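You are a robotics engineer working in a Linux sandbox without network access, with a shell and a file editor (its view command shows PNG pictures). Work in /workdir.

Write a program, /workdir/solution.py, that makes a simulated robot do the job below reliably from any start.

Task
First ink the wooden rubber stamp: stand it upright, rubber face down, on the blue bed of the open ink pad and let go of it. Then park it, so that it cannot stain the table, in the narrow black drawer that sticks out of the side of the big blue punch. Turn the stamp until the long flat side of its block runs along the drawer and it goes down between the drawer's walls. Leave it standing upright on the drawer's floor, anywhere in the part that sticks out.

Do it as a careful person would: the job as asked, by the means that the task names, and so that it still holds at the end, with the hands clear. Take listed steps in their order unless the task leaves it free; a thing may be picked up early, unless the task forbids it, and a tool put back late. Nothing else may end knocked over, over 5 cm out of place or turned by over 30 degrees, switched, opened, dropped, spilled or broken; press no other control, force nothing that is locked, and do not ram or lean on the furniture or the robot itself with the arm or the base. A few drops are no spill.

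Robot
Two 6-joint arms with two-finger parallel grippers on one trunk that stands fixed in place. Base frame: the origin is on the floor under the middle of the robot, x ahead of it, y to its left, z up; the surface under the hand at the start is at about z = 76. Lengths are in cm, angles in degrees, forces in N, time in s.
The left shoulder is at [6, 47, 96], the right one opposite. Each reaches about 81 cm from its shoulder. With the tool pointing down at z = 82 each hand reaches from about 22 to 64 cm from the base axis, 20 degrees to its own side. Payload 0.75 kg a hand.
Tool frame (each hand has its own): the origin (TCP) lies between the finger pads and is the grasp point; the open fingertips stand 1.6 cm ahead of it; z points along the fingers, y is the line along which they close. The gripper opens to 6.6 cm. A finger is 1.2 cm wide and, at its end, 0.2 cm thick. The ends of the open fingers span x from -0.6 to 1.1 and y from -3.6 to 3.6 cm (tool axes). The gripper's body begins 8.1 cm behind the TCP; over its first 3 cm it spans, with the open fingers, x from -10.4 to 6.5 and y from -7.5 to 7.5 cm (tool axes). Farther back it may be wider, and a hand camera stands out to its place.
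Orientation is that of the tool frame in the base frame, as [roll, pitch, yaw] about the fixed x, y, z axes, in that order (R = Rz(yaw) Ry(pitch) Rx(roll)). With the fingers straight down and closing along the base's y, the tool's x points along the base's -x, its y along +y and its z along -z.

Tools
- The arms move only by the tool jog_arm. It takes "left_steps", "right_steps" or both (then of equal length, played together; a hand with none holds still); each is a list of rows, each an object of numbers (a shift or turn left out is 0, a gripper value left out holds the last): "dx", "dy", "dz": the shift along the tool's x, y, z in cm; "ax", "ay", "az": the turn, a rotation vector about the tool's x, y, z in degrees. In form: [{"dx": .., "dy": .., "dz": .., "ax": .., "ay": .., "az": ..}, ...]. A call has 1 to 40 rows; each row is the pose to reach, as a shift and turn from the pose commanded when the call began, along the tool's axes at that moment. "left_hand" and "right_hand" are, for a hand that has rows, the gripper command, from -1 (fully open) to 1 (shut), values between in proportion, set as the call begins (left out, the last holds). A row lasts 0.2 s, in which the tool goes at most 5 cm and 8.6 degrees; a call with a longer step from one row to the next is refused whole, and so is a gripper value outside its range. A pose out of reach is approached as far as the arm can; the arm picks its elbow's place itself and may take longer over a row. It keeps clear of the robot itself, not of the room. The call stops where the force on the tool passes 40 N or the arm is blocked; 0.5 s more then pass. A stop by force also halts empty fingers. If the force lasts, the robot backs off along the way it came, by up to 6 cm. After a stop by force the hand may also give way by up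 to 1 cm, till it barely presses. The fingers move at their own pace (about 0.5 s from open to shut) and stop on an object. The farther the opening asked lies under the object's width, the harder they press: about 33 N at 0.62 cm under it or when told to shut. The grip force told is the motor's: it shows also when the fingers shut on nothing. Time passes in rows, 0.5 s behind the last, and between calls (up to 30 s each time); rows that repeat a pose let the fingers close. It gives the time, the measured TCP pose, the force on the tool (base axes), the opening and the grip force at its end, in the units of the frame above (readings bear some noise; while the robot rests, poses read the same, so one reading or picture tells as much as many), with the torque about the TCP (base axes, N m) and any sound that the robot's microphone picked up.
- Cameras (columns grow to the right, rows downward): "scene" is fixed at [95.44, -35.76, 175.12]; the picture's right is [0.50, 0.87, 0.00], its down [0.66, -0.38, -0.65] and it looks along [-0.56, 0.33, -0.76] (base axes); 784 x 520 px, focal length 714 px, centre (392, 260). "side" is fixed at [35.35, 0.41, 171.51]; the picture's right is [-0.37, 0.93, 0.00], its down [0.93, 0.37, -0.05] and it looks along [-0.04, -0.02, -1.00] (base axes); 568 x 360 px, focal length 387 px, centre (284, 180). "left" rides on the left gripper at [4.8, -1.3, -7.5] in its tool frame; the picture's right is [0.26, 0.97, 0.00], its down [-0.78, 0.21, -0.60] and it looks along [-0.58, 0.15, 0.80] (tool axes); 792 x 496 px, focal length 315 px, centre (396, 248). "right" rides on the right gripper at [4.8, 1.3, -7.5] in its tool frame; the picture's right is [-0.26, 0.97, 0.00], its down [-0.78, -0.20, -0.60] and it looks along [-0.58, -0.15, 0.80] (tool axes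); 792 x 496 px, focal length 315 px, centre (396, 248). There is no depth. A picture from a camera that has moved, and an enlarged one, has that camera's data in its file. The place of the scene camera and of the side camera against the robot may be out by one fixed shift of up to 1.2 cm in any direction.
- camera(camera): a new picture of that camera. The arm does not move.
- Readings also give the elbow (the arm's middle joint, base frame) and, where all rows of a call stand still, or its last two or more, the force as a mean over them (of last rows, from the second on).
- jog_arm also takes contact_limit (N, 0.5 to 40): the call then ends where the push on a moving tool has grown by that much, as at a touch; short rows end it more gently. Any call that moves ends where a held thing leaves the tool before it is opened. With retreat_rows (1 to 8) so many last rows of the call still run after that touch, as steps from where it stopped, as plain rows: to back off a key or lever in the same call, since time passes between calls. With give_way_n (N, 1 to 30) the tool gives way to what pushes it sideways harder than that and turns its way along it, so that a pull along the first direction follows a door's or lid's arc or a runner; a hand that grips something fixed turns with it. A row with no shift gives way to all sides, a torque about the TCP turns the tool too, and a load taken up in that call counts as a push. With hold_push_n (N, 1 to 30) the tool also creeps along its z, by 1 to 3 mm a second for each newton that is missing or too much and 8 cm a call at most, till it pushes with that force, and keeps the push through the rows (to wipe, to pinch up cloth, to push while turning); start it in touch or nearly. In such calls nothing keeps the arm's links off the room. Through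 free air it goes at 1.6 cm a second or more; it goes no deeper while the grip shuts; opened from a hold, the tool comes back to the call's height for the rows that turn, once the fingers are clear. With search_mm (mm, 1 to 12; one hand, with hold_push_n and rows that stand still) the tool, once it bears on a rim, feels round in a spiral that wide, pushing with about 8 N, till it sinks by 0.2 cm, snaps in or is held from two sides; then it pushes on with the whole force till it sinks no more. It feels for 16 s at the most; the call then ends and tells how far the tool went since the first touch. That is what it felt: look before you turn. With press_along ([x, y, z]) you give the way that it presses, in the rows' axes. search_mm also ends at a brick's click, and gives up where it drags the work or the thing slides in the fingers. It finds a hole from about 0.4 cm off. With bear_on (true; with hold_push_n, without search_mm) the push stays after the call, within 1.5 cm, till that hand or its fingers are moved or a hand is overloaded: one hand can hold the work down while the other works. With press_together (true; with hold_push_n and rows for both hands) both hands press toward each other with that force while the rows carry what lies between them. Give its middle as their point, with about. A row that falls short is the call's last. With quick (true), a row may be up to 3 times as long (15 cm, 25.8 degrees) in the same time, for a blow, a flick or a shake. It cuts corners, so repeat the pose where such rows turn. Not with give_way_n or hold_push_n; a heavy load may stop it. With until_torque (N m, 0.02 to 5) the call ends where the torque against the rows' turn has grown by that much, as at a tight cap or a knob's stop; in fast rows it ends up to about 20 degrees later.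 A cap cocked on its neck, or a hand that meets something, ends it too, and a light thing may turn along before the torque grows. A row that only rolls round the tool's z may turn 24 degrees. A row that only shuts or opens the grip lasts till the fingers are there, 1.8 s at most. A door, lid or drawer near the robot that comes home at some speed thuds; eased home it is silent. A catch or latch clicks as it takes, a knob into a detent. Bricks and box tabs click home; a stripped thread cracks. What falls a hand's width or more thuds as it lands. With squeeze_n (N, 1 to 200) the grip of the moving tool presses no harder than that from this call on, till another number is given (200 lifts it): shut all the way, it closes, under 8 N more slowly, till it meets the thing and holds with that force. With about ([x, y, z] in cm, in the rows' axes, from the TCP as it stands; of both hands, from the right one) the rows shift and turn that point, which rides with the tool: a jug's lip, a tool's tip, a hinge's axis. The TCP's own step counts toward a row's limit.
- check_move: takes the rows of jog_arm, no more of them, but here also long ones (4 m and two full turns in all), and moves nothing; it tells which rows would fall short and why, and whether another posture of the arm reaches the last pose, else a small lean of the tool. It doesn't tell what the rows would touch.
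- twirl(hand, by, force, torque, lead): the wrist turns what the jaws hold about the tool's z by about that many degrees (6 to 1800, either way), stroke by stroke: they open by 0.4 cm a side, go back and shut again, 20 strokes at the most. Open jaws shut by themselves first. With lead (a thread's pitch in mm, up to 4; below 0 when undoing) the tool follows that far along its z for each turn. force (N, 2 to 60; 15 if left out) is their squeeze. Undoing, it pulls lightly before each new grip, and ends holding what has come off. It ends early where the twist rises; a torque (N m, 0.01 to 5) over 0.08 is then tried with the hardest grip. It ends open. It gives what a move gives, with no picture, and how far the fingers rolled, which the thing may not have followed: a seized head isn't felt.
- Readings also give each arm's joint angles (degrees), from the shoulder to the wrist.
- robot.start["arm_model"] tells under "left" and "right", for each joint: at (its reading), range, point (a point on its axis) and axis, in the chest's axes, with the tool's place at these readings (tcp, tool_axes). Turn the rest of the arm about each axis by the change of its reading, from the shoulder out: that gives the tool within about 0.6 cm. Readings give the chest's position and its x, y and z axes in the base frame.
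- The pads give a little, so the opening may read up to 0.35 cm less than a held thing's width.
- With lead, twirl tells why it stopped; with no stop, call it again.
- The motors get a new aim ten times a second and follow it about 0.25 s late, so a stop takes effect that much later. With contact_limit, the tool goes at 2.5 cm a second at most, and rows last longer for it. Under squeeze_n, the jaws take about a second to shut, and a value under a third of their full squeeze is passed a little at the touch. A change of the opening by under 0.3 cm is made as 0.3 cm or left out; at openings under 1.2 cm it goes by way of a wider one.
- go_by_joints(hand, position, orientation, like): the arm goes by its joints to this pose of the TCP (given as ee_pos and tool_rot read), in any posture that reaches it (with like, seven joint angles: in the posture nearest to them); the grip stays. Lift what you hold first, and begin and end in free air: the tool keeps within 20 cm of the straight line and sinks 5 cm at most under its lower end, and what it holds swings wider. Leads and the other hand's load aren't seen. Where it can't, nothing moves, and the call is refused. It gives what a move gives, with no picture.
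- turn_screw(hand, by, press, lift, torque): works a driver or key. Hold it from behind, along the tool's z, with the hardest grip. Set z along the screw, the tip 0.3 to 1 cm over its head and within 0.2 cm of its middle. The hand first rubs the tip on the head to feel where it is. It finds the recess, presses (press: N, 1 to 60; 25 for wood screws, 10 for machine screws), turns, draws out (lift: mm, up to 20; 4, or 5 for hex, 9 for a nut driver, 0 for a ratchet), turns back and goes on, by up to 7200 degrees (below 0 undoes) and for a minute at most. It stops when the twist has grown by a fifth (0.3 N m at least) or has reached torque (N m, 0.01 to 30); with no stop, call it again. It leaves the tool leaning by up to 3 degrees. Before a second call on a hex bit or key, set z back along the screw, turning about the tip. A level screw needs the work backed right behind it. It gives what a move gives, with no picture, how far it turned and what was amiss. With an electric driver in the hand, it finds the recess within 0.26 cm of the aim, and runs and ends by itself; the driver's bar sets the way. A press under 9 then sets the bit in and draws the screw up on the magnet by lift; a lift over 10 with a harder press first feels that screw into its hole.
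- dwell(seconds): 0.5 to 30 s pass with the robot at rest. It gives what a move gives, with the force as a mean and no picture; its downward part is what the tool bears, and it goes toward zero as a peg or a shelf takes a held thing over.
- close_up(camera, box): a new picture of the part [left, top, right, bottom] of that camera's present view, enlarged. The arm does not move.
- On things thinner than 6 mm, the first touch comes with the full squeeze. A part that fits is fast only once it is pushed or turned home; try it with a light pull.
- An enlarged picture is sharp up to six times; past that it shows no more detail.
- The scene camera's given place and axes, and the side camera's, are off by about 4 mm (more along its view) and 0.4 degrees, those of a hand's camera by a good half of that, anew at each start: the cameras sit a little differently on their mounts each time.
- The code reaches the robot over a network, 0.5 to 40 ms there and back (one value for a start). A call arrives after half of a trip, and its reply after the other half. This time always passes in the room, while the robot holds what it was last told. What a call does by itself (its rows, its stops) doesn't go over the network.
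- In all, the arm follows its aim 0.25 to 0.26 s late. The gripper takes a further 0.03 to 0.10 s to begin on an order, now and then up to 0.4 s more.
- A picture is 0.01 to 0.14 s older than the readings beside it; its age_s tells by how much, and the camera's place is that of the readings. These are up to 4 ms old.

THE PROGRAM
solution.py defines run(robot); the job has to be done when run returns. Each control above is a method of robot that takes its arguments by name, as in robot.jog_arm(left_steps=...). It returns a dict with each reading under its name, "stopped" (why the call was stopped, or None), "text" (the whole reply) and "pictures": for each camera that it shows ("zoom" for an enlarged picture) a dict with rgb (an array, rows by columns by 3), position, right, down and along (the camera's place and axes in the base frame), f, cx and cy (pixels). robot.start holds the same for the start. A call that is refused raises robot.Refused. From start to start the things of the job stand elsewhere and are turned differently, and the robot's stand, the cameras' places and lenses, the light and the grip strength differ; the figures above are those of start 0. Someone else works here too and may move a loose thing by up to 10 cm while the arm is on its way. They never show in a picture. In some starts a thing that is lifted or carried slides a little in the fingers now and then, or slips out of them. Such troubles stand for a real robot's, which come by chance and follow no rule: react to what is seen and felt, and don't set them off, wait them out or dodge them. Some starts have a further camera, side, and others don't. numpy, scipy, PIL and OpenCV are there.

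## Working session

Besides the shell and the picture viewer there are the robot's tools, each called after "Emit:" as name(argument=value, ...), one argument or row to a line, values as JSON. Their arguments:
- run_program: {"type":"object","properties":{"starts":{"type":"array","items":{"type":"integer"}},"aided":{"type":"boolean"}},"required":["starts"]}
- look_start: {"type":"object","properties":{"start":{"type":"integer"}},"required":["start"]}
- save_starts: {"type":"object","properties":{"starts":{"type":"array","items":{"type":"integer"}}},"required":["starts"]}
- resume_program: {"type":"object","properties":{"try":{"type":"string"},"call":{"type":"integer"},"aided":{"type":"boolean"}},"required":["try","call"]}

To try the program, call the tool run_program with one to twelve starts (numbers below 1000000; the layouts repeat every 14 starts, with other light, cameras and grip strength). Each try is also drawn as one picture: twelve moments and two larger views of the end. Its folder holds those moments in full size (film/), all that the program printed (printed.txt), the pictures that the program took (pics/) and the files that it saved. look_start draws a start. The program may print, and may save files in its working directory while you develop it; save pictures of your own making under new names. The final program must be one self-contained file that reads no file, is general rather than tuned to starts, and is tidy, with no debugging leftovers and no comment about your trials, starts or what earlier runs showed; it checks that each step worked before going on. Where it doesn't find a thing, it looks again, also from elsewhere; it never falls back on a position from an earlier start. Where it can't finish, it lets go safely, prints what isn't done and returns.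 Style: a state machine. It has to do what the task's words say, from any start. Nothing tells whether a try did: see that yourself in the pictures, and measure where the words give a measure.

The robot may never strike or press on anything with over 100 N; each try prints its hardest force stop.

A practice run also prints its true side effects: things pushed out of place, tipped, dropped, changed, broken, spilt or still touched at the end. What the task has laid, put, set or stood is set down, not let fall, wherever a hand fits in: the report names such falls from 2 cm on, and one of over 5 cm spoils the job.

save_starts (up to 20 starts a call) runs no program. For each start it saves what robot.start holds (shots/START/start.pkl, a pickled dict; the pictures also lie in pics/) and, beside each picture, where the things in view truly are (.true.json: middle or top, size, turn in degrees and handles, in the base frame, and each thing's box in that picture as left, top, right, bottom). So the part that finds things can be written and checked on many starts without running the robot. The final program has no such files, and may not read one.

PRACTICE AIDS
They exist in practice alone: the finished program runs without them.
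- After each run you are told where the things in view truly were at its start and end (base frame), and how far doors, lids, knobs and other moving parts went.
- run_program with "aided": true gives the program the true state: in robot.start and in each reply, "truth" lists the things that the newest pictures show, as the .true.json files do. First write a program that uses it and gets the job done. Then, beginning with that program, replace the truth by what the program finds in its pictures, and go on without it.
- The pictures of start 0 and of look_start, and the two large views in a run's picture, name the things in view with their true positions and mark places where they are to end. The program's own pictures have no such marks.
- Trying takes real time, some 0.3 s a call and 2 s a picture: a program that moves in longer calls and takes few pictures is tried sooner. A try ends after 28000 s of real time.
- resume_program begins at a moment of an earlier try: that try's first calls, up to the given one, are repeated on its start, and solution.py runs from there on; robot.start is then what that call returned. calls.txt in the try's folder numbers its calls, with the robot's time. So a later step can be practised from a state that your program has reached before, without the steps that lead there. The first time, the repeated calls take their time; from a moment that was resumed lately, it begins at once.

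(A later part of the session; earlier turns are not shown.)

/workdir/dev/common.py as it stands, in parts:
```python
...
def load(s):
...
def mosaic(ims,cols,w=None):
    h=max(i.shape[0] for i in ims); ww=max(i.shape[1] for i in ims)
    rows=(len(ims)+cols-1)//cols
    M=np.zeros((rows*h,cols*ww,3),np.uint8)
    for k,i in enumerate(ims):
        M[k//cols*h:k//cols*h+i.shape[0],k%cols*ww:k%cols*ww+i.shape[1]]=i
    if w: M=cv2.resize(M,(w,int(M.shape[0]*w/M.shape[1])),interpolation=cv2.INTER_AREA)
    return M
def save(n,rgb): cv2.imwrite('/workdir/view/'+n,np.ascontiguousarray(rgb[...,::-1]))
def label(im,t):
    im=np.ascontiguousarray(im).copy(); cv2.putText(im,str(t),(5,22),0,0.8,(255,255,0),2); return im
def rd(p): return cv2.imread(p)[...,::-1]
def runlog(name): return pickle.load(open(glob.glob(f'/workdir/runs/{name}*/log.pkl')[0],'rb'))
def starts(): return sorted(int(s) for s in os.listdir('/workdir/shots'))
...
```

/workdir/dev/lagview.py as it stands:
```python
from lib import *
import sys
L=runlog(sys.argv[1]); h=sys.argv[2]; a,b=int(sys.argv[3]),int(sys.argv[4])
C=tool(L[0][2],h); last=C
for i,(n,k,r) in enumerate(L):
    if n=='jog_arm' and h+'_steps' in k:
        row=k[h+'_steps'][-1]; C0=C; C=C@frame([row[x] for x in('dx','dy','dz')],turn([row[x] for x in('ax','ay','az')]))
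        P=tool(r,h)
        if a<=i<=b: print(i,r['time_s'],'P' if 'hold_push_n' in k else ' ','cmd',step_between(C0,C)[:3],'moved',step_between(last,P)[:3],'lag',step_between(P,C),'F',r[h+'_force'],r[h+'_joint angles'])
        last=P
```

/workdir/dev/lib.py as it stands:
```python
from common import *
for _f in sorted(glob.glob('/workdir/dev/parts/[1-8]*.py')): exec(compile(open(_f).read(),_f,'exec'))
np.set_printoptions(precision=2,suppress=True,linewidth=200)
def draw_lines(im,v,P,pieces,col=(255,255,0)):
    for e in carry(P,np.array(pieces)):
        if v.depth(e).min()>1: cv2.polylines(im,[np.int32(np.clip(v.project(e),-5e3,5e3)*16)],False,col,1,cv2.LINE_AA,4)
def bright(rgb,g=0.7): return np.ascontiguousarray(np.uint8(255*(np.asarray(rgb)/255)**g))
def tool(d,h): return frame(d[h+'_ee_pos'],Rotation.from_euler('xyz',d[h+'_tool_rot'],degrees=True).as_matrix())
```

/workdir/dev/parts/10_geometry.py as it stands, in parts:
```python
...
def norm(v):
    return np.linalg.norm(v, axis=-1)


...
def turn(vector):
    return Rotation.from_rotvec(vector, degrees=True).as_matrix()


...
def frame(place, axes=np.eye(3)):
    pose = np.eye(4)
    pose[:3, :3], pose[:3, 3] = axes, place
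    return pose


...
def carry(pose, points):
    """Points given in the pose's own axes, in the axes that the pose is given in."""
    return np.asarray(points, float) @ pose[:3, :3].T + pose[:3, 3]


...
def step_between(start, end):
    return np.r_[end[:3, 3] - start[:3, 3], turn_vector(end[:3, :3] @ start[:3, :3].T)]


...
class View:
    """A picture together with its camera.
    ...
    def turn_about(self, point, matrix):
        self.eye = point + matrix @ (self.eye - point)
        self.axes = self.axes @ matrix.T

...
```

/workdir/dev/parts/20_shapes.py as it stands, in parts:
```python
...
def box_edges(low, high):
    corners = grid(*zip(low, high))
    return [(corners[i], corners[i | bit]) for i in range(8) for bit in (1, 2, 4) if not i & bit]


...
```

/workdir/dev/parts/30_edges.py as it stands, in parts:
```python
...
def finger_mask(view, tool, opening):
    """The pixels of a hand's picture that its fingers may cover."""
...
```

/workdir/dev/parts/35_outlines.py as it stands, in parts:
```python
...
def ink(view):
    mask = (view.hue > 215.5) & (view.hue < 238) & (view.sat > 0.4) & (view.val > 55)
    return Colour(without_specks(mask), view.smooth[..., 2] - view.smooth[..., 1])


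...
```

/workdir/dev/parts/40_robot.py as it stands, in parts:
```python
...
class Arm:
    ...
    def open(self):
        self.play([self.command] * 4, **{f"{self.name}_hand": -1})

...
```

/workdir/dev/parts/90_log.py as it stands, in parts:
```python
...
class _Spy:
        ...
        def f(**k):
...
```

Emit:
run_program(
  starts=[7,8,9,10,11,12,13,14],
  aided=true,
)

```text
start 7: the program ran to its end; ended at 95 s after 89 calls; force stops 0; side effects: none; picture: runs/011_start7/film.png
truly, at the start (base frame, cm): rubber stamp middle [39.0, -7.0, 79.9], turned -90.0 degrees; ink pad top [26.6, 2.0, 77.4], turned -3.0 degrees; punch drawer top [54.2, 23.4, 77.8], turned -90.0 degrees; chad drawer middle [54.2, 21.9, 78.2], slid to 12.0 (shut 0.0, open 12.0); punch lever middle [60.0, 36.0, 101.9], turned to -0.0 degrees (shut 0.0, open 62.0); sponge middle [31.0, -22.0, 77.6]; coil punch middle [50.0, 36.0, 81.6], turned -90.0 degrees; ink pad middle [26.8, 5.6, 76.8], turned -3.0 degrees; upper rubber roller middle [62.0, -13.0, 85.1], turned to -0.0 degrees (shut 0.0, open 360.0); lower rubber roller middle [62.0, -13.0, 80.7], turned to -0.0 degrees (shut 0.0, open 360.0); coil roller middle [64.0, -13.0, 81.6], turned -90.0 degrees; roller switch middle [70.0, -24.0, 87.9], turned to -13.0 degrees (shut -13.0, open 13.0)
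truly, at the end (base frame, cm): rubber stamp middle [54.0, 11.9, 81.7], turned 87.0 degrees; ink pad top [26.6, 2.0, 77.4], turned -3.0 degrees; punch drawer top [54.2, 23.4, 77.8], turned -90.0 degrees; punch lever middle [60.0, 36.0, 101.9], turned to -0.0 degrees (shut 0.0, open 62.0); coil punch middle [50.0, 36.0, 81.6], turned -90.0 degrees; sponge middle [31.0, -22.0, 77.6]; chad drawer middle [54.2, 21.9, 78.2], slid to 12.0 (shut 0.0, open 12.0)
truly, parts that move: chad drawer slides from 0 (shut) to 120 (open) mm: 120 at the start, 120 to 120 on the way, 120 at the end; punch lever turns from 0 (shut) to 62 (open) degrees: -0 at the start, -0 to -0 on the way, -0 at the end; upper rubber roller turns from 0 (shut) to 360 (open) degrees: -0 at the start, -0 to -0 on the way, -0 at the end; lower rubber roller turns from 0 (shut) to 360 (open) degrees: -0 at the start, -0 to -0 on the way, -0 at the end; roller switch turns from -13 (shut) to 13 (open) degrees: -13 at the start, -13 to -13 on the way, -13 at the end
END inked True parked True []

start 8: the program ran to its end; ended at 299 s after 308 calls; force stops 6, the hardest at 40 N; side effects: stamp tipped; stamp was dropped, not set down; picture: runs/011_start8/film.png
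truly, at the start (base frame, cm): rubber stamp middle [39.0, -7.0, 79.9], turned -90.0 degrees; ink pad top [40.0, 10.7, 77.4], turned -150.0 degrees; punch drawer top [54.2, 23.4, 77.8], turned -90.0 degrees; ink pad middle [41.8, 7.6, 76.8], turned -150.0 degrees; chad drawer middle [54.2, 21.9, 78.2], slid to 12.0 (shut 0.0, open 12.0); sponge middle [31.0, -22.0, 77.6]; coil punch middle [50.0, 36.0, 81.6], turned -90.0 degrees; punch lever middle [60.0, 36.0, 101.9], turned to -0.0 degrees (shut 0.0, open 62.0); upper rubber roller middle [62.0, -13.0, 85.1], turned to -0.0 degrees (shut 0.0, open 360.0); lower rubber roller middle [62.0, -13.0, 80.7], turned to -0.0 degrees (shut 0.0, open 360.0); coil roller middle [64.0, -13.0, 81.6], turned -90.0 degrees; roller switch middle [70.0, -24.0, 87.9], turned to -13.0 degrees (shut -13.0, open 13.0)
truly, at the end (base frame, cm): rubber stamp middle [43.0, -13.1, 77.6], turned -155.0 degrees; ink pad top [40.2, 11.5, 77.4], turned -144.0 degrees; coil punch middle [50.0, 36.0, 81.6], turned -90.0 degrees; punch lever middle [60.0, 36.0, 101.9], turned to -0.0 degrees (shut 0.0, open 62.0); sponge middle [31.0, -22.0, 77.6]; chad drawer middle [54.2, 21.9, 78.2], slid to 12.0 (shut 0.0, open 12.0); shoe box middle [51.3, 77.2, 81.6], turned -93.0 degrees
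truly, parts that move: chad drawer slides from 0 (shut) to 120 (open) mm: 120 at the start, 120 to 120 on the way, 120 at the end; punch lever turns from 0 (shut) to 62 (open) degrees: -0 at the start, -0 to -0 on the way, -0 at the end; upper rubber roller turns from 0 (shut) to 360 (open) degrees: -0 at the start, -0 to -0 on the way, -0 at the end; lower rubber roller turns from 0 (shut) to 360 (open) degrees: -0 at the start, -0 to -0 on the way, -0 at the end; roller switch turns from -13 (shut) to 13 (open) degrees: -13 at the start, -13 to -13 on the way, -13 at the end
END inked False parked False ['the bed was not where it had been seen', 'the bed was not where it had been seen', 'the bed was not where it had been seen', 'the bed was not where it had been seen', 'the left arm stopped: stopped in row 3 (left hand): the force on the tool passed its limit at 40 N (the readings are from after the stop); the commanded pose is now the measured one', 'the bed was not

start 9: the program ran to its end; ended at 60 s after 80 calls; force stops 0; side effects: stamp is still touched; picture: runs/011_start9/film.png
truly, at the start (base frame, cm): rubber stamp middle [39.0, -12.0, 79.9], turned -90.0 degrees; ink pad top [31.9, -0.3, 77.4], turned 51.0 degrees; punch drawer top [54.2, 18.4, 77.8], turned -90.0 degrees; punch lever middle [60.0, 31.0, 101.9], turned to -0.0 degrees (shut 0.0, open 62.0); chad drawer middle [54.2, 16.9, 78.2], slid to 12.0 (shut 0.0, open 12.0); coil punch middle [50.0, 31.0, 81.6], turned -90.0 degrees; sponge middle [31.0, -27.0, 77.6]; ink pad middle [29.1, 2.0, 76.8], turned 51.0 degrees; upper rubber roller middle [62.0, -18.0, 85.1], turned to -0.0 degrees (shut 0.0, open 360.0); lower rubber roller middle [62.0, -18.0, 80.7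], turned to -0.0 degrees (shut 0.0, open 360.0); coil roller middle [64.0, -18.0, 81.6], turned -90.0 degrees; roller switch middle [70.0, -29.0, 87.9], turned to -13.0 degrees (shut -13.0, open 13.0)
truly, at the end (base frame, cm): rubber stamp middle [39.4, -12.3, 82.7], turned -134.0 degrees; ink pad top [31.9, -0.3, 77.4], turned 51.0 degrees; punch drawer top [54.2, 18.4, 77.8], turned -90.0 degrees; ink pad middle [29.1, 2.0, 76.8], turned 51.0 degrees; sponge middle [31.0, -27.0, 77.6]; upper rubber roller middle [62.0, -18.0, 85.1], turned to -0.0 degrees (shut 0.0, open 360.0); lower rubber roller middle [62.0, -18.0, 80.7], turned to -0.0 degrees (shut 0.0, open 360.0); coil roller middle [64.0, -18.0, 81.6], turned -90.0 degrees; punch lever middle [60.0, 31.0, 101.9], turned to -0.0 degrees (shut 0.0, open 62.0); coil punch middle [50.0, 31.0, 81.6], turned -90.0 degrees; chad drawer middle [54.2, 16.9, 78.2], slid to 12.0 (shut 0.0, open 12.0); roller switch middle [70.0, -29.0, 87.9], turned to -13.0 degrees (shut -13.0, open 13.0); binding coil middle [51.5, 70.2, 77.8], turned -93.0 degrees; shoe box middle [51.3, 72.2, 81.6], turned -93.0 degrees
truly, parts that move: punch lever turns from 0 (shut) to 62 (open) degrees: -0 at the start, -0 to -0 on the way, -0 at the end; chad drawer slides from 0 (shut) to 120 (open) mm: 120 at the start, 120 to 120 on the way, 120 at the end; upper rubber roller turns from 0 (shut) to 360 (open) degrees: -0 at the start, -0 to -0 on the way, -0 at the end; lower rubber roller turns from 0 (shut) to 360 (open) degrees: -0 at the start, -0 to -0 on the way, -0 at the end; roller switch turns from -13 (shut) to 13 (open) degrees: -13 at the start, -13 to -13 on the way, -13 at the end
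TypeError: 'float' object is not subscriptable

start 10: the program ran to its end; ended at 82 s after 71 calls; force stops 0; side effects: none; picture: runs/011_start10/film.png
truly, at the start (base frame, cm): rubber stamp middle [44.0, -12.0, 79.9], turned -90.0 degrees; ink pad top [47.6, 5.2, 77.4], turned 108.0 degrees; punch drawer top [59.2, 18.4, 77.8], turned -90.0 degrees; sponge middle [36.0, -27.0, 77.6]; ink pad middle [44.1, 4.1, 76.8], turned 108.0 degrees; upper rubber roller middle [67.0, -18.0, 85.1], turned to -0.0 degrees (shut 0.0, open 360.0); lower rubber roller middle [67.0, -18.0, 80.7], turned to -0.0 degrees (shut 0.0, open 360.0); chad drawer middle [59.2, 16.9, 78.2], slid to 12.0 (shut 0.0, open 12.0); punch lever middle [65.0, 31.0, 101.9], turned to -0.0 degrees (shut 0.0, open 62.0); coil punch middle [55.0, 31.0, 81.6], turned -90.0 degrees; coil roller middle [69.0, -18.0, 81.6], turned -90.0 degrees; roller switch middle [74.9, -29.0, 87.9], turned to -13.0 degrees (shut -13.0, open 13.0)
truly, at the end (base frame, cm): rubber stamp middle [59.5, 6.8, 81.7], turned -90.0 degrees; ink pad top [47.6, 5.2, 77.4], turned 108.0 degrees; punch drawer top [59.2, 18.4, 77.8], turned -90.0 degrees; sponge middle [36.0, -27.0, 77.6]; coil punch middle [55.0, 31.0, 81.6], turned -90.0 degrees; punch lever middle [65.0, 31.0, 101.9], turned to -0.0 degrees (shut 0.0, open 62.0); shoe box middle [56.3, 72.2, 81.6], turned -93.0 degrees
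truly, parts that move: upper rubber roller turns from 0 (shut) to 360 (open) degrees: -0 at the start, -0 to -0 on the way, -0 at the end; lower rubber roller turns from 0 (shut) to 360 (open) degrees: -0 at the start, -0 to -0 on the way, -0 at the end; chad drawer slides from 0 (shut) to 120 (open) mm: 120 at the start, 120 to 120 on the way, 120 at the end; punch lever turns from 0 (shut) to 62 (open) degrees: -0 at the start, -0 to -0 on the way, -0 at the end; roller switch turns from -13 (shut) to 13 (open) degrees: -13 at the start, -13 to -13 on the way, -13 at the end
END inked True parked True []

start 11: the program ran to its end; ended at 82 s after 77 calls; force stops 0; side effects: none; picture: runs/011_start11/film.png
truly, at the start (base frame, cm): rubber stamp middle [39.0, -12.0, 79.9], turned -90.0 degrees; ink pad top [32.2, -1.3, 77.4], turned 28.0 degrees; punch drawer top [54.2, 18.4, 77.8], turned -90.0 degrees; sponge middle [31.0, -27.0, 77.6]; upper rubber roller middle [62.0, -18.0, 85.1], turned to -0.0 degrees (shut 0.0, open 360.0); ink pad middle [30.5, 1.9, 76.8], turned 28.0 degrees; lower rubber roller middle [62.0, -18.0, 80.7], turned to -0.0 degrees (shut 0.0, open 360.0); punch lever middle [60.0, 31.0, 101.9], turned to -0.0 degrees (shut 0.0, open 62.0); chad drawer middle [54.2, 16.9, 78.2], slid to 12.0 (shut 0.0, open 12.0); coil punch middle [50.0, 31.0, 81.6], turned -90.0 degrees; coil roller middle [64.0, -18.0, 81.6], turned -90.0 degrees; roller switch middle [69.9, -29.0, 87.9], turned to -13.0 degrees (shut -13.0, open 13.0)
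truly, at the end (base frame, cm): rubber stamp middle [54.3, 6.1, 81.7], turned -90.0 degrees; ink pad top [32.2, -1.3, 77.4], turned 28.0 degrees; punch drawer top [54.2, 18.4, 77.8], turned -90.0 degrees; sponge middle [31.0, -27.0, 77.6]; coil punch middle [50.0, 31.0, 81.6], turned -90.0 degrees; punch lever middle [60.0, 31.0, 101.9], turned to -0.0 degrees (shut 0.0, open 62.0); binding coil middle [51.5, 70.2, 77.8], turned -93.0 degrees; shoe box middle [51.3, 72.2, 81.6], turned -93.0 degrees; binding coil middle [51.1, 74.5, 77.8], turned -93.0 degrees; chad drawer middle [54.2, 16.9, 78.2], slid to 11.99 (shut 0.0, open 12.0); roller switch middle [69.9, -29.0, 87.9], turned to -13.0 degrees (shut -13.0, open 13.0); upper rubber roller middle [62.0, -18.0, 85.1], turned to -0.0 degrees (shut 0.0, open 360.0)
truly, parts that move: upper rubber roller turns from 0 (shut) to 360 (open) degrees: -0 at the start, -0 to -0 on the way, -0 at the end; lower rubber roller turns from 0 (shut) to 360 (open) degrees: -0 at the start, -0 to -0 on the way, -0 at the end; punch lever turns from 0 (shut) to 62 (open) degrees: -0 at the start, -0 to -0 on the way, -0 at the end; chad drawer slides from 0 (shut) to 120 (open) mm: 120 at the start, 119.9 to 120 on the way, 119.9 at the end; roller switch turns from -13 (shut) to 13 (open) degrees: -13 at the start, -13 to -13 on the way, -13 at the end
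END inked True parked True ['the bed was not where it had been seen']

start 12: the program ran to its end; ended at 83 s after 72 calls; force stops 0; side effects: none; picture: runs/011_start12/film.png
truly, at the start (base frame, cm): rubber stamp middle [39.0, -12.0, 79.9], turned -90.0 degrees; ink pad top [31.6, 4.0, 77.4], turned 176.0 degrees; punch drawer top [54.2, 18.4, 77.8], turned -90.0 degrees; ink pad middle [31.4, 0.4, 76.8], turned 176.0 degrees; sponge middle [31.0, -27.0, 77.6]; chad drawer middle [54.2, 16.9, 78.2], slid to 12.0 (shut 0.0, open 12.0); coil punch middle [50.0, 31.0, 81.6], turned -90.0 degrees; punch lever middle [60.0, 31.0, 101.9], turned to -0.0 degrees (shut 0.0, open 62.0); upper rubber roller middle [62.0, -18.0, 85.1], turned to -0.0 degrees (shut 0.0, open 360.0); lower rubber roller middle [62.0, -18.0, 80.7], turned to -0.0 degrees (shut 0.0, open 360.0); coil roller middle [64.0, -18.0, 81.6], turned -90.0 degrees; roller switch middle [69.9, -29.0, 87.9], turned to -13.0 degrees (shut -13.0, open 13.0)
truly, at the end (base frame, cm): rubber stamp middle [54.5, 6.8, 81.7], turned 90.0 degrees; ink pad top [31.6, 4.0, 77.4], turned 176.0 degrees; punch drawer top [54.2, 18.4, 77.8], turned -90.0 degrees; sponge middle [31.0, -27.0, 77.6]; punch lever middle [60.0, 31.0, 101.9], turned to -0.0 degrees (shut 0.0, open 62.0); coil punch middle [50.0, 31.0, 81.6], turned -90.0 degrees; shoe box middle [51.3, 72.2, 81.6], turned -93.0 degrees; chad drawer middle [54.2, 16.9, 78.2], slid to 12.0 (shut 0.0, open 12.0); roller switch middle [69.9, -29.0, 87.9], turned to -13.0 degrees (shut -13.0, open 13.0); upper rubber roller middle [62.0, -18.0, 85.1], turned to -0.0 degrees (shut 0.0, open 360.0)
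truly, parts that move: chad drawer slides from 0 (shut) to 120 (open) mm: 120 at the start, 120 to 120 on the way, 120 at the end; punch lever turns from 0 (shut) to 62 (open) degrees: -0 at the start, -0 to -0 on the way, -0 at the end; upper rubber roller turns from 0 (shut) to 360 (open) degrees: -0 at the start, -0 to -0 on the way, -0 at the end; lower rubber roller turns from 0 (shut) to 360 (open) degrees: -0 at the start, -0 to -0 on the way, -0 at the end; roller switch turns from -13 (shut) to 13 (open) degrees: -13 at the start, -13 to -13 on the way, -13 at the end
END inked True parked True []

start 13: the program ran to its end; ended at 82 s after 72 calls; force stops 0; side effects: none; picture: runs/011_start13/film.png
truly, at the start (base frame, cm): rubber stamp middle [39.0, -7.0, 79.9], turned -90.0 degrees; ink pad top [32.0, 9.7, 77.4], turned -113.0 degrees; punch drawer top [54.2, 23.4, 77.8], turned -90.0 degrees; ink pad middle [35.3, 8.3, 76.8], turned -113.0 degrees; chad drawer middle [54.2, 21.9, 78.2], slid to 12.0 (shut 0.0, open 12.0); punch lever middle [60.0, 36.0, 101.9], turned to -0.0 degrees (shut 0.0, open 62.0); sponge middle [31.0, -22.0, 77.6]; coil punch middle [50.0, 36.0, 81.6], turned -90.0 degrees; upper rubber roller middle [62.0, -13.0, 85.1], turned to -0.0 degrees (shut 0.0, open 360.0); lower rubber roller middle [62.0, -13.0, 80.7], turned to -0.0 degrees (shut 0.0, open 360.0); coil roller middle [64.0, -13.0, 81.6], turned -90.0 degrees; roller switch middle [70.0, -24.0, 87.9], turned to -13.0 degrees (shut -13.0, open 13.0)
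truly, at the end (base frame, cm): rubber stamp middle [54.2, 11.4, 81.7], turned -91.0 degrees; ink pad top [32.0, 9.7, 77.4], turned -113.0 degrees; punch drawer top [54.2, 23.4, 77.8], turned -90.0 degrees; punch lever middle [60.0, 36.0, 101.9], turned to -0.0 degrees (shut 0.0, open 62.0); coil punch middle [50.0, 36.0, 81.6], turned -90.0 degrees; sponge middle [31.0, -22.0, 77.6]; chad drawer middle [54.2, 21.9, 78.2], slid to 12.0 (shut 0.0, open 12.0); shoe box middle [51.3, 77.2, 81.6], turned -93.0 degrees; ink pad middle [35.3, 8.3, 76.8], turned -113.0 degrees
truly, parts that move: chad drawer slides from 0 (shut) to 120 (open) mm: 120 at the start, 120 to 120 on the way, 120 at the end; punch lever turns from 0 (shut) to 62 (open) degrees: -0 at the start, -0 to -0 on the way, -0 at the end; upper rubber roller turns from 0 (shut) to 360 (open) degrees: -0 at the start, -0 to -0 on the way, -0 at the end; lower rubber roller turns from 0 (shut) to 360 (open) degrees: -0 at the start, -0 to -0 on the way, -0 at the end; roller switch turns from -13 (shut) to 13 (open) degrees: -13 at the start, -13 to -13 on the way, -13 at the end
END inked True parked True []

start 14: the program ran to its end; ended at 114 s after 103 calls; force stops 9, the hardest at 40 N; side effects: none; picture: runs/011_start14/film.png
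truly, at the start (base frame, cm): rubber stamp middle [39.0, -12.0, 79.9], turned -90.0 degrees; ink pad top [28.5, 0.0, 77.4], turned -9.0 degrees; punch drawer top [54.2, 18.4, 77.8], turned -90.0 degrees; ink pad middle [29.1, 3.6, 76.8], turned -9.0 degrees; sponge middle [31.0, -27.0, 77.6]; chad drawer middle [54.2, 16.9, 78.2], slid to 12.0 (shut 0.0, open 12.0); punch lever middle [60.0, 31.0, 101.9], turned to -0.0 degrees (shut 0.0, open 62.0); coil punch middle [50.0, 31.0, 81.6], turned -90.0 degrees; upper rubber roller middle [62.0, -18.0, 85.1], turned to -0.0 degrees (shut 0.0, open 360.0); lower rubber roller middle [62.0, -18.0, 80.7], turned to -0.0 degrees (shut 0.0, open 360.0); coil roller middle [64.0, -18.0, 81.6], turned -90.0 degrees; roller switch middle [69.9, -29.0, 87.9], turned to -13.0 degrees (shut -13.0, open 13.0)
truly, at the end (base frame, cm): rubber stamp middle [54.7, 7.1, 81.7], turned -91.0 degrees; ink pad top [28.5, 0.0, 77.4], turned -9.0 degrees; punch drawer top [54.2, 18.4, 77.8], turned -90.0 degrees; sponge middle [31.0, -27.0, 77.6]; coil punch middle [50.0, 31.0, 81.6], turned -90.0 degrees; punch lever middle [60.0, 31.0, 101.9], turned to -0.0 degrees (shut 0.0, open 62.0); shoe box middle [51.3, 72.2, 81.6], turned -93.0 degrees; chad drawer middle [54.2, 16.9, 78.2], slid to 12.0 (shut 0.0, open 12.0); roller switch middle [69.9, -29.0, 87.9], turned to -13.0 degrees (shut -13.0, open 13.0); upper rubber roller middle [62.0, -18.0, 85.1], turned to -0.0 degrees (shut 0.0, open 360.0)
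truly, parts that move: chad drawer slides from 0 (shut) to 120 (open) mm: 120 at the start, 120 to 120 on the way, 120 at the end; punch lever turns from 0 (shut) to 62 (open) degrees: -0 at the start, -0 to -0 on the way, -0 at the end; upper rubber roller turns from 0 (shut) to 360 (open) degrees: -0 at the start, -0 to -0 on the way, -0 at the end; lower rubber roller turns from 0 (shut) to 360 (open) degrees: -0 at the start, -0 to -0 on the way, -0 at the end; roller switch turns from -13 (shut) to 13 (open) degrees: -13 at the start, -13 to -13 on the way, -13 at the end
END inked True parked True ['the right arm stopped: stopped in row 2 (right hand): the force on the tool passed its limit at 40 N (the readings are from after the stop); the commanded pose is now the measured one', 'the right arm stopped: stopped in row 8 (right hand): the force on the tool passed its limit at 40 N (the readings are from after the stop); the commanded pose is now the measured one'
```

```bash
cd /workdir/runs; cat > /workdir/dev/sl.sh <<'E'
sed -e 's/ doubt.*//' -e 's/(the readings.*//' -e 's/  */ /g' "$@" | grep -v -e sink -e skew
E
sh ../dev/sl.sh 011_start8/log.txt | sed 's/ pad .*//' | head -75; echo ======; sh ../dev/sl.sh 011_start8/log.txt | grep -E "STOPPED" | cut -c1-150
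```

```text
SURVEY
 #1 camera scene true [39.0, -7.0, 79.9] -90.0 0
 find_stamp [38.75 -7.63 76. ] y90 t0.0 share 1.00 cover 1.00 shown 1.00
 find_bed [39.71 10.24 77.4 ] y30 t0.0 share 1.00 cover 0.98 shown 1.00
 drawer_around [53.87 17.45 76. ] y-90 t0.0 0.74 131
CHOOSE
 plan left 0.9 heading -60 lean 30
 plan right 1.6 heading -240 lean 35
APPROACH
CLOSE_IN
 #4 camera left true [39.0, -7.0, 79.9] -90.0 0
 find_stamp [38.82 -7.93 76.35] y91 t3.7 share 0.80 cover 1.00 shown 1.00
 #7 camera left true [39.0, -7.0, 79.9] -90.0 0
 find_stamp [39.09 -6.87 76.41] y92 t0.3 share 0.81 cover 1.00 shown 1.00
 #9 camera left true [39.0, -7.0, 79.9] -90.0 0
 find_stamp [39.11 -7.01 76.32] y92 t0.3 share 0.79 cover 1.00 shown 1.00
GRASP
 #11 camera left true [39.1, -7.0, 79.9] -90.0 0
 follow [39.2 -6.99 76.38] y92 t0.4 share 0.70 cover 1.00 shown 0.96
 held [ 0.08 -0.01 -0.25] axis [-0.5 -0. -0.87] open 2.71
TRANSFER
ALIGN
 #15 camera left true [39.1, 2.4, 83.8] -153.0 1
 follow [39.29 2.06 80.27] y30 t1.2 share 0.71 cover 1.00 shown 0.96
 held [ 0.03 0.02 -0.23] axis [-0.47 -0. -0.88] open 2.71
 follow None
SEEK_GOAL
 #16 camera left true [39.1, 2.5, 83.7] -153.0 1
 follow [39.28 2.07 80.26] y30 t1.2 share 0.72 cover 1.00 shown 0.96
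 held [ 0.04 -0. -0.23] axis [-0.47 -0. -0.88] open 2.71
 find_bed None
 #17 camera scene true [39.1, 2.5, 83.8] -153.0 1
 find_bed None
 #18 camera side true [39.1, 2.5, 83.8] -153.0 1
 find_bed None
 #20 camera left true [38.8, -6.8, 83.3] -151.0 2
 follow [38.84 -7.35 80. ] y30 t0.2 share 0.71 cover 1.00 shown 0.96
 held [ 0.05 0.01 -0.21] axis [-0.47 -0.01 -0.88] open 2.71
 find_bed None
 #21 camera scene true [38.8, -7.0, 83.5] -152.0 2
 find_bed None
 #22 camera side true [38.9, -7.0, 83.6] -152.0 2
 find_bed None
TRANSFER
ALIGN
 #25 camera left true [38.7, -7.0, 81.3] -92.0 3
 follow [38.56 -7. 77.72] y90 t2.3 share 0.73 cover 1.00 shown 0.96
 held [ 0.13 -0.06 -0.26] axis [-0.47 -0.01 -0.88] open 2.71
LOWER
 #39 camera left true [39.0, -7.6, 79.9] -92.0 1
 follow [39.07 -7.64 76.37] y90 t0.5 share 0.71 cover 1.00 shown 0.96
 held [ 0.1 -0.03 -0.26] axis [-0.47 -0.01 -0.88] open 2.71
RELEASE
CHECK
 #42 camera left true [39.0, -7.5, 79.9] -91.0 0
 find_stamp [39.07 -7.62 76.35] y90 t0.3 share 0.83 cover 1.00 shown 1.00
CHOOSE
 plan left 0.9 heading -60 lean 30
 plan right 1.6 heading -240 lean 35
APPROACH
CLOSE_IN
 #44 camera left true [39.0, -7.5, 79.9] -91.0 0
 find_stamp [39.09 -7.55 76.32] y90 t0.1 share 0.81 cover 1.00 shown 1.00
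 #47 camera left true [39.0, -7.5, 79.9] -91.0 0
 find_stamp [39.07 -7.55 76.3 ] y90 t0.1 share 0.82 cover 1.00 shown 1.00
 #49 camera left true [39.0, -7.5, 79.9] -91.0 0
 find_stamp [39.04 -7.54 76.37] y90 t0.3 share 0.79 cover 1.00 shown 1.00
GRASP
 #51 camera left true [39.1, -7.6, 80.0] -91.0 1
 follow [39.12 -7.67 76.45] y90 t0.7 share 0.71 cover 1.00 shown 0.95
 held [ 0.38 0.02 -0.49] axis [-0.51 0.01 -0.86] open 2.67
TRANSFER
ALIGN
 #55 camera left true [38.8, 2.5, 82.5] -153.0 6
 follow [38.81 1.93 79.06] y30 t6.0 share 0.74 cover 1.00 shown 0.96
======
 #162 jog_arm STOPPED stopped in row 3 (left hand): the force on the tool passed its limit at 40 N 
 #209 jog_arm STOPPED stopped in row 7 (left hand): the force on the tool passed its limit at 40 N 
 #254 jog_arm STOPPED stopped in row 9 (left hand): the force on the tool passed its limit at 40 N 
 #302 jog_arm STOPPED stopped in row 9 (left hand): the force on the tool passed its limit at 40 N 
 #305 jog_arm STOPPED stopped in row 1 (left hand): the force on the tool passed its limit at 40 N 
 #306 jog_arm STOPPED stopped in row 8 (left hand): the force on the tool passed its limit at 40 N 
```

View /workdir/runs/011_start8/film.png

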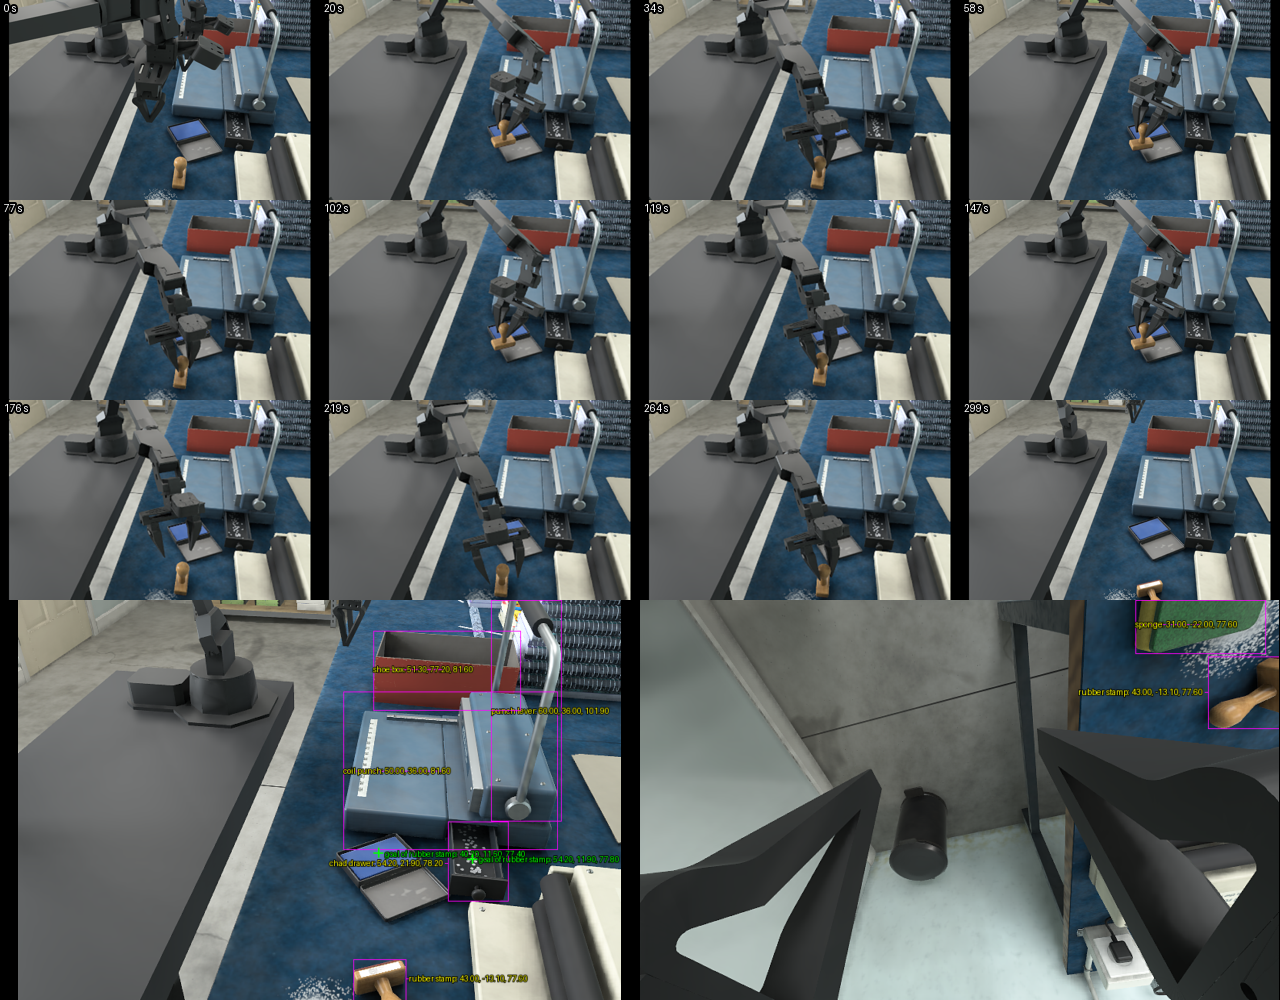

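```bash
cd /workdir/dev; sed -i "s/        last=P/        last=P\n        if r['stopped']: C=P; a<=i<=b and print('    STOP',r['stopped'][:30],len(k[h+'_steps']))/" lagview.py; python3 lagview.py 011_start8 left 50 56 | cut -c1-200; python3 lagview.py 011_start8 left 159 163| cut -c1-200;  python3 lagview.py 011_start8 left 207 210| cut -c1-200; python3 lagview.py 011_start8 left 299 308| cut -c1-200; sh sl.sh ../runs/011_start14/log.txt | grep -E "STOPPED|^[A-Z]" | cut -c1-70 | tr '\n' ' '
```

```text
50 50.9   cmd [0. 0. 0.] moved [ 0.02 -0.21  0.02] lag [-0.18 -0.13 -0.23 -0.07  0.47  0.03] F [1.4, -2.3, 3.5] [57.9, 48.0, 0.0, 66.8, 5.2, 32.1, -5.1]
52 52.3   cmd [ 0.   -0.    3.59] moved [-0.38  0.58  0.44] lag [ 0.2  -0.71  2.92 -2.55 -1.03  0.14] F [-1.7, 2.6, -9.4] [58.0, 47.4, 0.0, 65.8, 4.5, 36.5, -4.4]
53 53.6   cmd [ 0.38 -0.58  3.15] moved [ 0.35 -0.75  3.15] lag [ 0.23 -0.54  2.92 -2.72 -1.33  0.13] F [-1.9, 2.2, -9.2] [58.0, 45.2, 0.0, 64.7, 4.7, 37.3, -4.4]
54 57.5   cmd [-0.46 10.57 -2.97] moved [-0.41 10.23 -0.68] lag [ 0.17 -0.2   0.64 -0.6  -0.3  -0.14] F [-10.4, 8.8, -1.7] [42.9, 42.5, 0.0, 71.2, 36.4, 62.5, -93.9]
160 152.0   cmd [-0.01  0.03 -0.01] moved [-0.01 -0.09  1.94] lag [-0.45  0.28 -4.75  3.19  3.01 -0.09] F [7.3, -9.4, 2.7] [50.5, 63.3, 0.0, 20.5, 28.9, 80.7, -72.2]
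161 153.5   cmd [-0.   -0.   -4.59] moved [ 0.13 -0.07 -5.09] lag [-0.58  0.35 -4.25  2.61  2.48 -0.  ] F [-11.0, 13.4, -0.7] [50.4, 64.7, 0.0, 27.3, 29.7, 74.3, -75.9]
162 154.6   cmd [ 0.4  -0.03  4.59] moved [ 0.    0.12 -0.17] lag [-0.18  0.2   0.51  1.29  6.08 58.39] F [-23.0, 27.0, -0.9] [50.5, 63.6, 0.0, 29.6, 29.5, 72.8, -74.3]
    STOP stopped in row 3 (left hand):  18
163 158.4   cmd [-0.18  0.2   0.51] moved [-0.18  0.48 -1.79] lag [ 0.   -0.28  2.3  -1.33 -0.92 -0.28] F [16.4, -24.6, -5.5] [57.8, 49.3, 0.0, 60.1, 4.6, 41.7, -3.9]
209 197.4   cmd [-0.06 -0.09 -0.04] moved [-0.15  0.18 -1.82] lag [ 0.07 -0.4   1.76 -2.55 -1.55  0.03] F [-23.4, 27.5, 0.1] [48.6, 65.8, 0.0, 29.9, 36.7, 73.8, -91.1]
    STOP stopped in row 7 (left hand):  9
210 198.3   cmd [-0.   -0.    1.84] moved [-0.08  0.13  0.64] lag [ 0.08 -0.13  1.2  -0.66 -0.37  0.03] F [13.0, -14.6, -1.9] [48.6, 65.7, 0.0, 28.6, 36.2, 75.5, -89.8]
302 287.2   cmd [  0.15 -11.14   0.04] moved [  0.67 -11.02   4.6 ] lag [-0.19 -0.26 -4.12  3.04  2.16 -0.42] F [-6.5, 7.7, 5.0] [48.7, 65.7, 0.0, 18.5, 34.9, 80.5, -77.2]
    STOP stopped in row 9 (left hand):  9
303 288.7   cmd [-0.    0.   -4.02] moved [-0.3   0.35 -6.66] lag [ 0.3  -0.35  2.64 -1.4  -1.05  0.07] F [22.9, -27.3, -3.8] [48.7, 65.9, 0.0, 30.6, 36.4, 71.9, -83.5]
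304 289.9   cmd [ 0.3  -0.35  2.64] moved [ 0.18 -0.29  1.87] lag [ 0.42 -0.41  3.42 -1.91 -1.56  0.22] F [19.0, -21.6, -6.6] [48.7, 65.3, 0.0, 28.3, 36.3, 73.4, -82.5]
305 290.5   cmd [-0.25 -0.   -2.75] moved [ 0.08 -0.06  0.8 ] lag [ 0.09 -0.35 -0.13  2.1   6.78 62.52] F [-23.4, 25.4, -0.8] [48.7, 64.7, 0.0, 28.2, 36.3, 73.5, -82.2]
    STOP stopped in row 1 (left hand):  16
306 292.5   cmd [-0.15 -0.26 -0.13] moved [ 0.22 -0.35  1.98] lag [-0.37  0.09 -2.11  3.06  2.57 -0.44] F [10.5, -11.0, 1.0] [48.8, 66.7, 0.0, 20.4, 35.0, 77.6, -78.6]
    STOP stopped in row 8 (left hand):  9
307 294.0   cmd [0. 0. 0.] moved [ 0.04 -0.08  1.29] lag [-0.04  0.08 -1.29  0.67  0.39  0.25] F [1.7, -3.2, 6.8] [48.8, 66.1, 0.0, 19.2, 35.0, 78.5, -78.2]
308 299.3   cmd [-9.31 56.27 11.78] moved [-9.03 56.46 10.12] lag [-0.32 -0.11  0.37  1.58 -0.45  0.26] F [14.0, 0.9, 2.1] [-3.9, -17.8, 0.0, 121.0, 4.7, 78.2, -5.2]
SURVEY CHOOSE APPROACH CLOSE_IN GRASP TRANSFER ALIGN LOWER RELEASE CHECK CHOOSE APPROACH CLOSE_IN GRASP TRANSFER ALIGN  #51 jog_arm STOPPED stopped in row 2 (right hand): the force on the t RECOVER TRANSFER  #54 jog_arm STOPPED stopped in row 8 (right hand): the force on the t RECOVER TRANSFER  #58 jog_arm STOPPED stopped in row 8 (right hand): the force on the t RECOVER TRANSFER  #61 jog_arm STOPPED stopped in row 5 (right hand): the force on the t RECOVER TRANSFER  #64 jog_arm STOPPED stopped in row 4 (right hand): the force on the t RECOVER TRANSFER  #66 jog_arm STOPPED stopped in row 5 (right hand): the force on the t RECOVER TRANSFER  #69 jog_arm STOPPED stopped in row 4 (right hand): the force on the t RECOVER TRANSFER  #72 jog_arm STOPPED stopped in row 4 (right hand): the force on the t RECOVER TRANSFER  #75 jog_arm STOPPED stopped in row 5 (right hand): the force on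 the t RECOVER TRANSFER ALIGN LOWER RELEASE CHECK WITHDRAW END inked True parked True ['the right arm stopped: stopped in row 2 ( 
```

```bash
cd /workdir/dev; sh sl.sh ../runs/011_start9/log.txt | sed 's/ pad .*//' | tail -32 | cut -c1-150
```

```text
SEEK_GOAL
 #78 camera right true [36.3, -7.4, 83.9] -134.0 3
 follow [36.27 -7.11 80.05] y52 t0.3 share 0.62 cover 1.00 shown 0.89
 held [ 0.54 -0.17 -0.45] axis [-0.21 -0.02 -0.98] open 2.71
 find_bed None
 #79 camera scene true [36.3, -7.4, 83.9] -134.0 3
 find_bed [32.4 -0.21 77.4 ] y51 t0.0 share 0.87 cover 0.94 shown 1.00
GIVE_UP
 TROUBLE TypeError("'float' object is not subscriptable")
Traceback (most recent call last):
 File "solution.py", line 1244, in run
 try: _run(spy); print('END inked', _JOB[0].inked, 'parked', _JOB[0].parked, _JOB[0].setbacks)
 ~~~~^^^^^
 File "solution.py", line 1192, in run
 Job(robot).run()
 ~~~~~~~~~~~~~~^^
 File "solution.py", line 896, in run
 state = state()
 File "solution.py", line 1221, in w
 try: r = f(*a, **k)
 ~^^^^^^^^^
 File "solution.py", line 1071, in give_up
 step()
 ~~~~^^
 File "solution.py", line 1178, in set_aside
 miss = step_between(self.pose, landing)
 File "solution.py", line 81, in step_between
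 return np.r_[end[:3, 3] - start[:3, 3], turn_vector(end[:3, :3] @ start[:3, :3].T)]
 ~~~^^^^^^^
TypeError: 'float' object is not subscriptable
```

```bash
cd /workdir/dev; cat > jl.py <<'E'
from lib import *
import sys
def jac(m,q):
    T=np.eye(4); ax=[];pt=[]
    for a,p,at,qq in zip(m['axis'],m['point'],m['at'],q):
        a=T[:3,:3]@a; p=carry(T,p); ax.append(a); pt.append(p)
        T=frame(p,turn(a*(qq-at)))@frame(-p)@T
    tcp=carry(T,m['tcp']); ax=np.array(ax)
    return np.c_[np.cross(ax,tcp-np.array(pt))*np.pi/180,ax].T
def series(name,h):
    L=runlog(name); m=L[0][2]['arm_model'][h]; C=tool(L[0][2],h); q0=np.array(L[0][2][h+'_joint angles']); out=[]
    for i,(n,k,r) in enumerate(L):
        if n=='jog_arm' and h+'_steps' in k:
            row=k[h+'_steps'][-1]; C=C@frame([row[x] for x in('dx','dy','dz')],turn([row[x] for x in('ax','ay','az')]))
            P=tool(r,h); q=np.array(r[h+'_joint angles']); J=jac(m,q)[:,[0,1,3,4,5,6]]
            if r['stopped']: break
            tau=(J*180/np.pi).T@np.r_[np.array(r[h+'_force'])/100,r[h+'_ft_torque']]
            out.append((i,q[[0,1,3,4,5,6]],(q-q0)[[0,1,3,4,5,6]],np.linalg.solve(J,step_between(P,C)),tau,norm(np.array(r[h+'_force'])))); q0=q
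    return out
if __name__=='__main__':
    m=runlog('011_start8/')[0][2]['arm_model']['left']; print(m['range'])
    for s in (7,8,9,10,11,12,13,14):
        for h in('left','right'):
            S=series(f'011_start{s}/',h)
            if len(S)<12: continue
            dq=np.array([x[2] for x in S]); lag=np.array([x[3] for x in S]); tau=np.array([x[4] for x in S]); t=f'{s:2d}{h[0]}'
            for j in range(6):
                t+=' |'
                for sg in(1,-1):
                    k=dq[:,j]*sg>0.45
                    t+=' %5.2f(%.2f)'%(np.median(lag[k,j]),np.median(abs(lag[k,j]-np.median(lag[k,j])))) if k.any() else '      -     '
            print(t)
            print('   tau range',np.ptp(tau,axis=0)/2,'maxF %.0f'%max(x[5] for x in S),'min elbow',min(x[1][2] for x in S))
    for x in series('011_start14/','right')[-12:]: print(x[0],x[1][1:3],x[2][:3],x[3][:3],x[4][:3],'%.0f'%x[5])
E
sed -i "s#glob.glob(f'/workdir/runs/{name}\*/log.pkl')\[0\]#rundir(name)+'/log.pkl'#" common.py; echo "def rundir(n): return '/workdir/runs/'+n if os.path.isdir('/workdir/runs/'+n) else glob.glob(f'/workdir/runs/{n}*')[0]" >> common.py; python3 jl.py
```

```text
[[-175.0, 175.0], [-104.0, 70.0], [0.0, 0.0], [2.0, 178.0], [-175.0, 175.0], [-105.0, 126.0], [-175.0, 175.0]]
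 7l |  0.17(0.10) -0.09(0.07) |  0.42(0.25) -1.40(0.24) |  0.23(0.15) -0.44(0.32) | -0.06(0.45)  0.49(0.40) |  0.46(0.13) -0.34(0.23) | -0.09(0.22)  0.03(0.15)
   tau range [11.87 25.96 28.6   7.85 30.84  4.83] maxF 27 min elbow 60.9
 7r |  0.04(0.04)  0.12(0.17) |  0.59(0.17) -1.96(0.15) |  0.45(0.24) -0.39(0.25) |  0.33(0.12) -0.02(0.04) | -0.09(0.16) -0.22(0.09) | -0.00(0.12) -0.19(0.08)
   tau range [ 7.25 17.93 22.    7.64 20.82  5.78] maxF 21 min elbow 68.2
 8l |  0.15(0.04) -0.16(0.06) |  0.47(0.16) -2.23(0.32) |  0.47(0.29) -0.32(0.27) |  0.44(0.19)  0.48(0.21) | -0.09(0.26) -0.40(0.18) | -0.17(0.18) -0.26(0.24)
   tau range [10.76 23.25 26.78  9.06 27.26  6.18] maxF 37 min elbow 17.0
 9r |  0.15(0.06) -0.16(0.04) |  0.56(0.07) -1.49(0.03) |  0.43(0.08) -0.17(0.24) |  0.07(0.25)  0.02(0.08) |  0.02(0.13) -0.54(0.29) |  0.27(0.04) -0.07(0.15)
   tau range [ 9.32 25.35 25.4   8.89 26.56  4.88] maxF 20 min elbow 79.2
10l |  0.18(0.16) -0.10(0.18) |  0.35(0.23) -1.54(0.71) |  0.25(0.22) -0.29(0.10) | -0.22(0.38) -0.51(0.13) | -0.03(0.24) -0.17(0.12) |  0.26(0.07) -0.01(0.19)
   tau range [17.04 22.24 25.87  8.01 27.78  6.2 ] maxF 26 min elbow 51.7
10r |  0.07(0.03)  0.10(0.16) |  0.75(0.08) -1.76(0.34) |  0.75(0.22) -0.43(0.13) | -0.10(0.69) -0.11(0.27) |  0.09(0.07) -0.67(0.19) | -0.08(0.17)  0.07(0.49)
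   tau range [14.34 21.93 25.25  6.23 28.11  3.9 ] maxF 31 min elbow 47.6
11l |  0.14(0.03)  0.12(0.22) |  0.47(0.24) -1.53(0.79) |  0.45(0.15) -0.39(0.17) | -0.40(0.62)  0.40(0.22) | -0.02(0.16) -0.46(0.17) | -0.26(0.38)  0.22(0.43)
   tau range [ 9.1  24.31 28.49  6.16 27.24  4.8 ] maxF 33 min elbow 44.5
11r |  0.08(0.13) -0.79(0.00) |  0.77(0.17) -1.51(0.37) |  0.29(0.07) -0.39(0.04) |  0.27(0.19) -0.40(0.05) |  0.03(0.09) -0.60(0.07) |  0.14(0.10) -0.28(0.13)
   tau range [ 7.14 26.67 30.39  6.48 31.19  4.37] maxF 21 min elbow 71.1
12l |  0.29(0.05) -0.12(0.06) |  0.74(0.11) -1.59(0.48) |  0.24(0.12) -0.52(0.07) | -0.35(0.55) -0.23(0.12) |  0.17(0.07) -0.21(0.11) |  0.27(0.23) -0.12(0.08)
   tau range [16.08 26.12 30.79  7.81 32.81  5.78] maxF 25 min elbow 57.2
12r |  0.02(0.06) -0.35(0.16) |  0.66(0.08) -1.72(0.22) |  0.35(0.20) -0.33(0.14) |  0.07(0.12) -0.16(0.22) |  0.08(0.14) -0.16(0.08) |  0.43(0.12) -0.22(0.08)
   tau range [ 7.2  20.81 20.97  7.56 21.4   3.63] maxF 21 min elbow 65.9
13l |  0.09(0.12) -0.00(0.17) |  0.63(0.20) -1.62(0.25) |  0.15(0.23) -0.51(0.17) |  0.26(0.31)  0.37(0.27) |  0.37(0.23) -0.49(0.35) |  0.19(0.26) -0.29(0.33)
   tau range [20.03 24.07 26.52  9.5  30.21  5.19] maxF 28 min elbow 55.3
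13r |  0.17(0.07) -0.05(0.16) |  0.60(0.16) -1.59(0.17) |  0.23(0.16) -0.44(0.12) | -0.67(0.42) -0.21(0.20) |  0.24(0.12) -0.44(0.28) |  0.16(0.18) -0.03(0.00)
   tau range [11.29 22.27 26.99  8.11 27.18  5.8 ] maxF 25 min elbow 58.2
14r |  0.18(0.09) -0.22(0.01) |  0.58(0.12) -1.78(0.10) |  0.55(0.18) -0.54(0.17) |  0.35(0.06) -0.17(0.20) |  0.12(0.07) -0.43(0.16) |  0.29(0.18) -0.20(0.18)
   tau range [20.63 22.55 22.04 10.63 24.84  7.35] maxF 39 min elbow 19.6
33 [36.6 81.6] [-0.1  0.   0. ] [0.14 1.25 0.63] [-2.23  3.89  4.56] 3
34 [31.2 81.2] [ 1.  -5.4 -0.4] [ 0.2  -1.84 -0.26] [  4.11 -18.31 -19.18] 10
36 [31.7 88.8] [-25.4   0.5   7.6] [-0.28  0.96 -0.89] [-15.89 -10.4   -6.11] 19
38 [37.8 85. ] [ 2.2  6.1 -3.8] [ 0.15  0.59 -0.41] [-2.33 -2.46  1.73] 19
39 [37.8 84.9] [ 0.3  0.  -0.1] [0.29 0.22 0.09] [12.18 14.52 14.61] 2
41 [40.6 84.8] [ 3.4  2.8 -0.1] [ 0.31  0.44 -0.06] [23.34 10.07 14.03] 16
43 [40.7 84.7] [ 0.1  0.1 -0.1] [0.22 0.39 0.06] [ -4.71 -10.47  -6.74] 16
45 [39.2 84.4] [ 0.1 -1.5 -0.3] [ 0.13 -1.82 -0.15] [-17.93 -10.48 -11.72] 10
46 [37.4 83.7] [ 0.  -1.8 -0.7] [ 0.06 -2.   -0.08] [-1.95  0.36 -1.31] 7
47 [41.1 72.7] [  1.8   3.7 -11. ] [ 0.31  0.68 -1.35] [ -2.47 -21.2  -16.64] 23
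49 [68.4 19.6] [ -3.3  27.3 -53.1] [-0.2  -0.78  1.68] [ -2.06 -15.49 -14.17] 26
50 [68.2 25.1] [-0.4 -0.2  5.5] [-0.25 -3.96  3.3 ] [-1.62 20.22 16.45] 39
```

```bash
cd /workdir/dev; cat >> lib.py <<'E'

def notes(name):
    """yield (note, view) for every hand look of a run"""
    L=runlog(name)
    for n in pickle.load(open(rundir(name)+'/notes.pkl','rb')):
        r=L[n['i']][2]; v=View(r['pictures'][n['arm']]); t=n['pose']
        v.turn_about(t[:3,3],n['skew']); v.eye-=t[:3,:3]@n['mount']; v.hidden=finger_mask(v,t,n['opening']); v.slack=np.array([2.,4,4])
        n['truth']={x['name']+('_top' if 'top' in x else ''):x for x in r.get('truth') or []}
        yield n,v
def contour(im,m,col):
    cv2.drawContours(im,cv2.findContours(m.astype(np.uint8),cv2.RETR_LIST,cv2.CHAIN_APPROX_NONE)[0],-1,col,1)
E
cat > v2.py <<'E'
from lib import *
ims=[]
for s in (7,8,9,10,11,12,13,14):
    for n,v in notes(f'011_start{s}'):
        if n['state']==['align'] and n['bound_for']=='bed':
            im=bright(v.rgb); contour(im,ink(v).mask,(0,255,0)); contour(im,v.hidden,(255,0,0))
            draw_lines(im,v,n['bed'],box_edges([-5,-3.1,0],[5,3.1,0]))
            ims.append(label(im,f"{s} #{n['i']}")); break
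save('b.png',mosaic(ims,3,1600))
E
python3 v2.py
```

```text
(no output)
```

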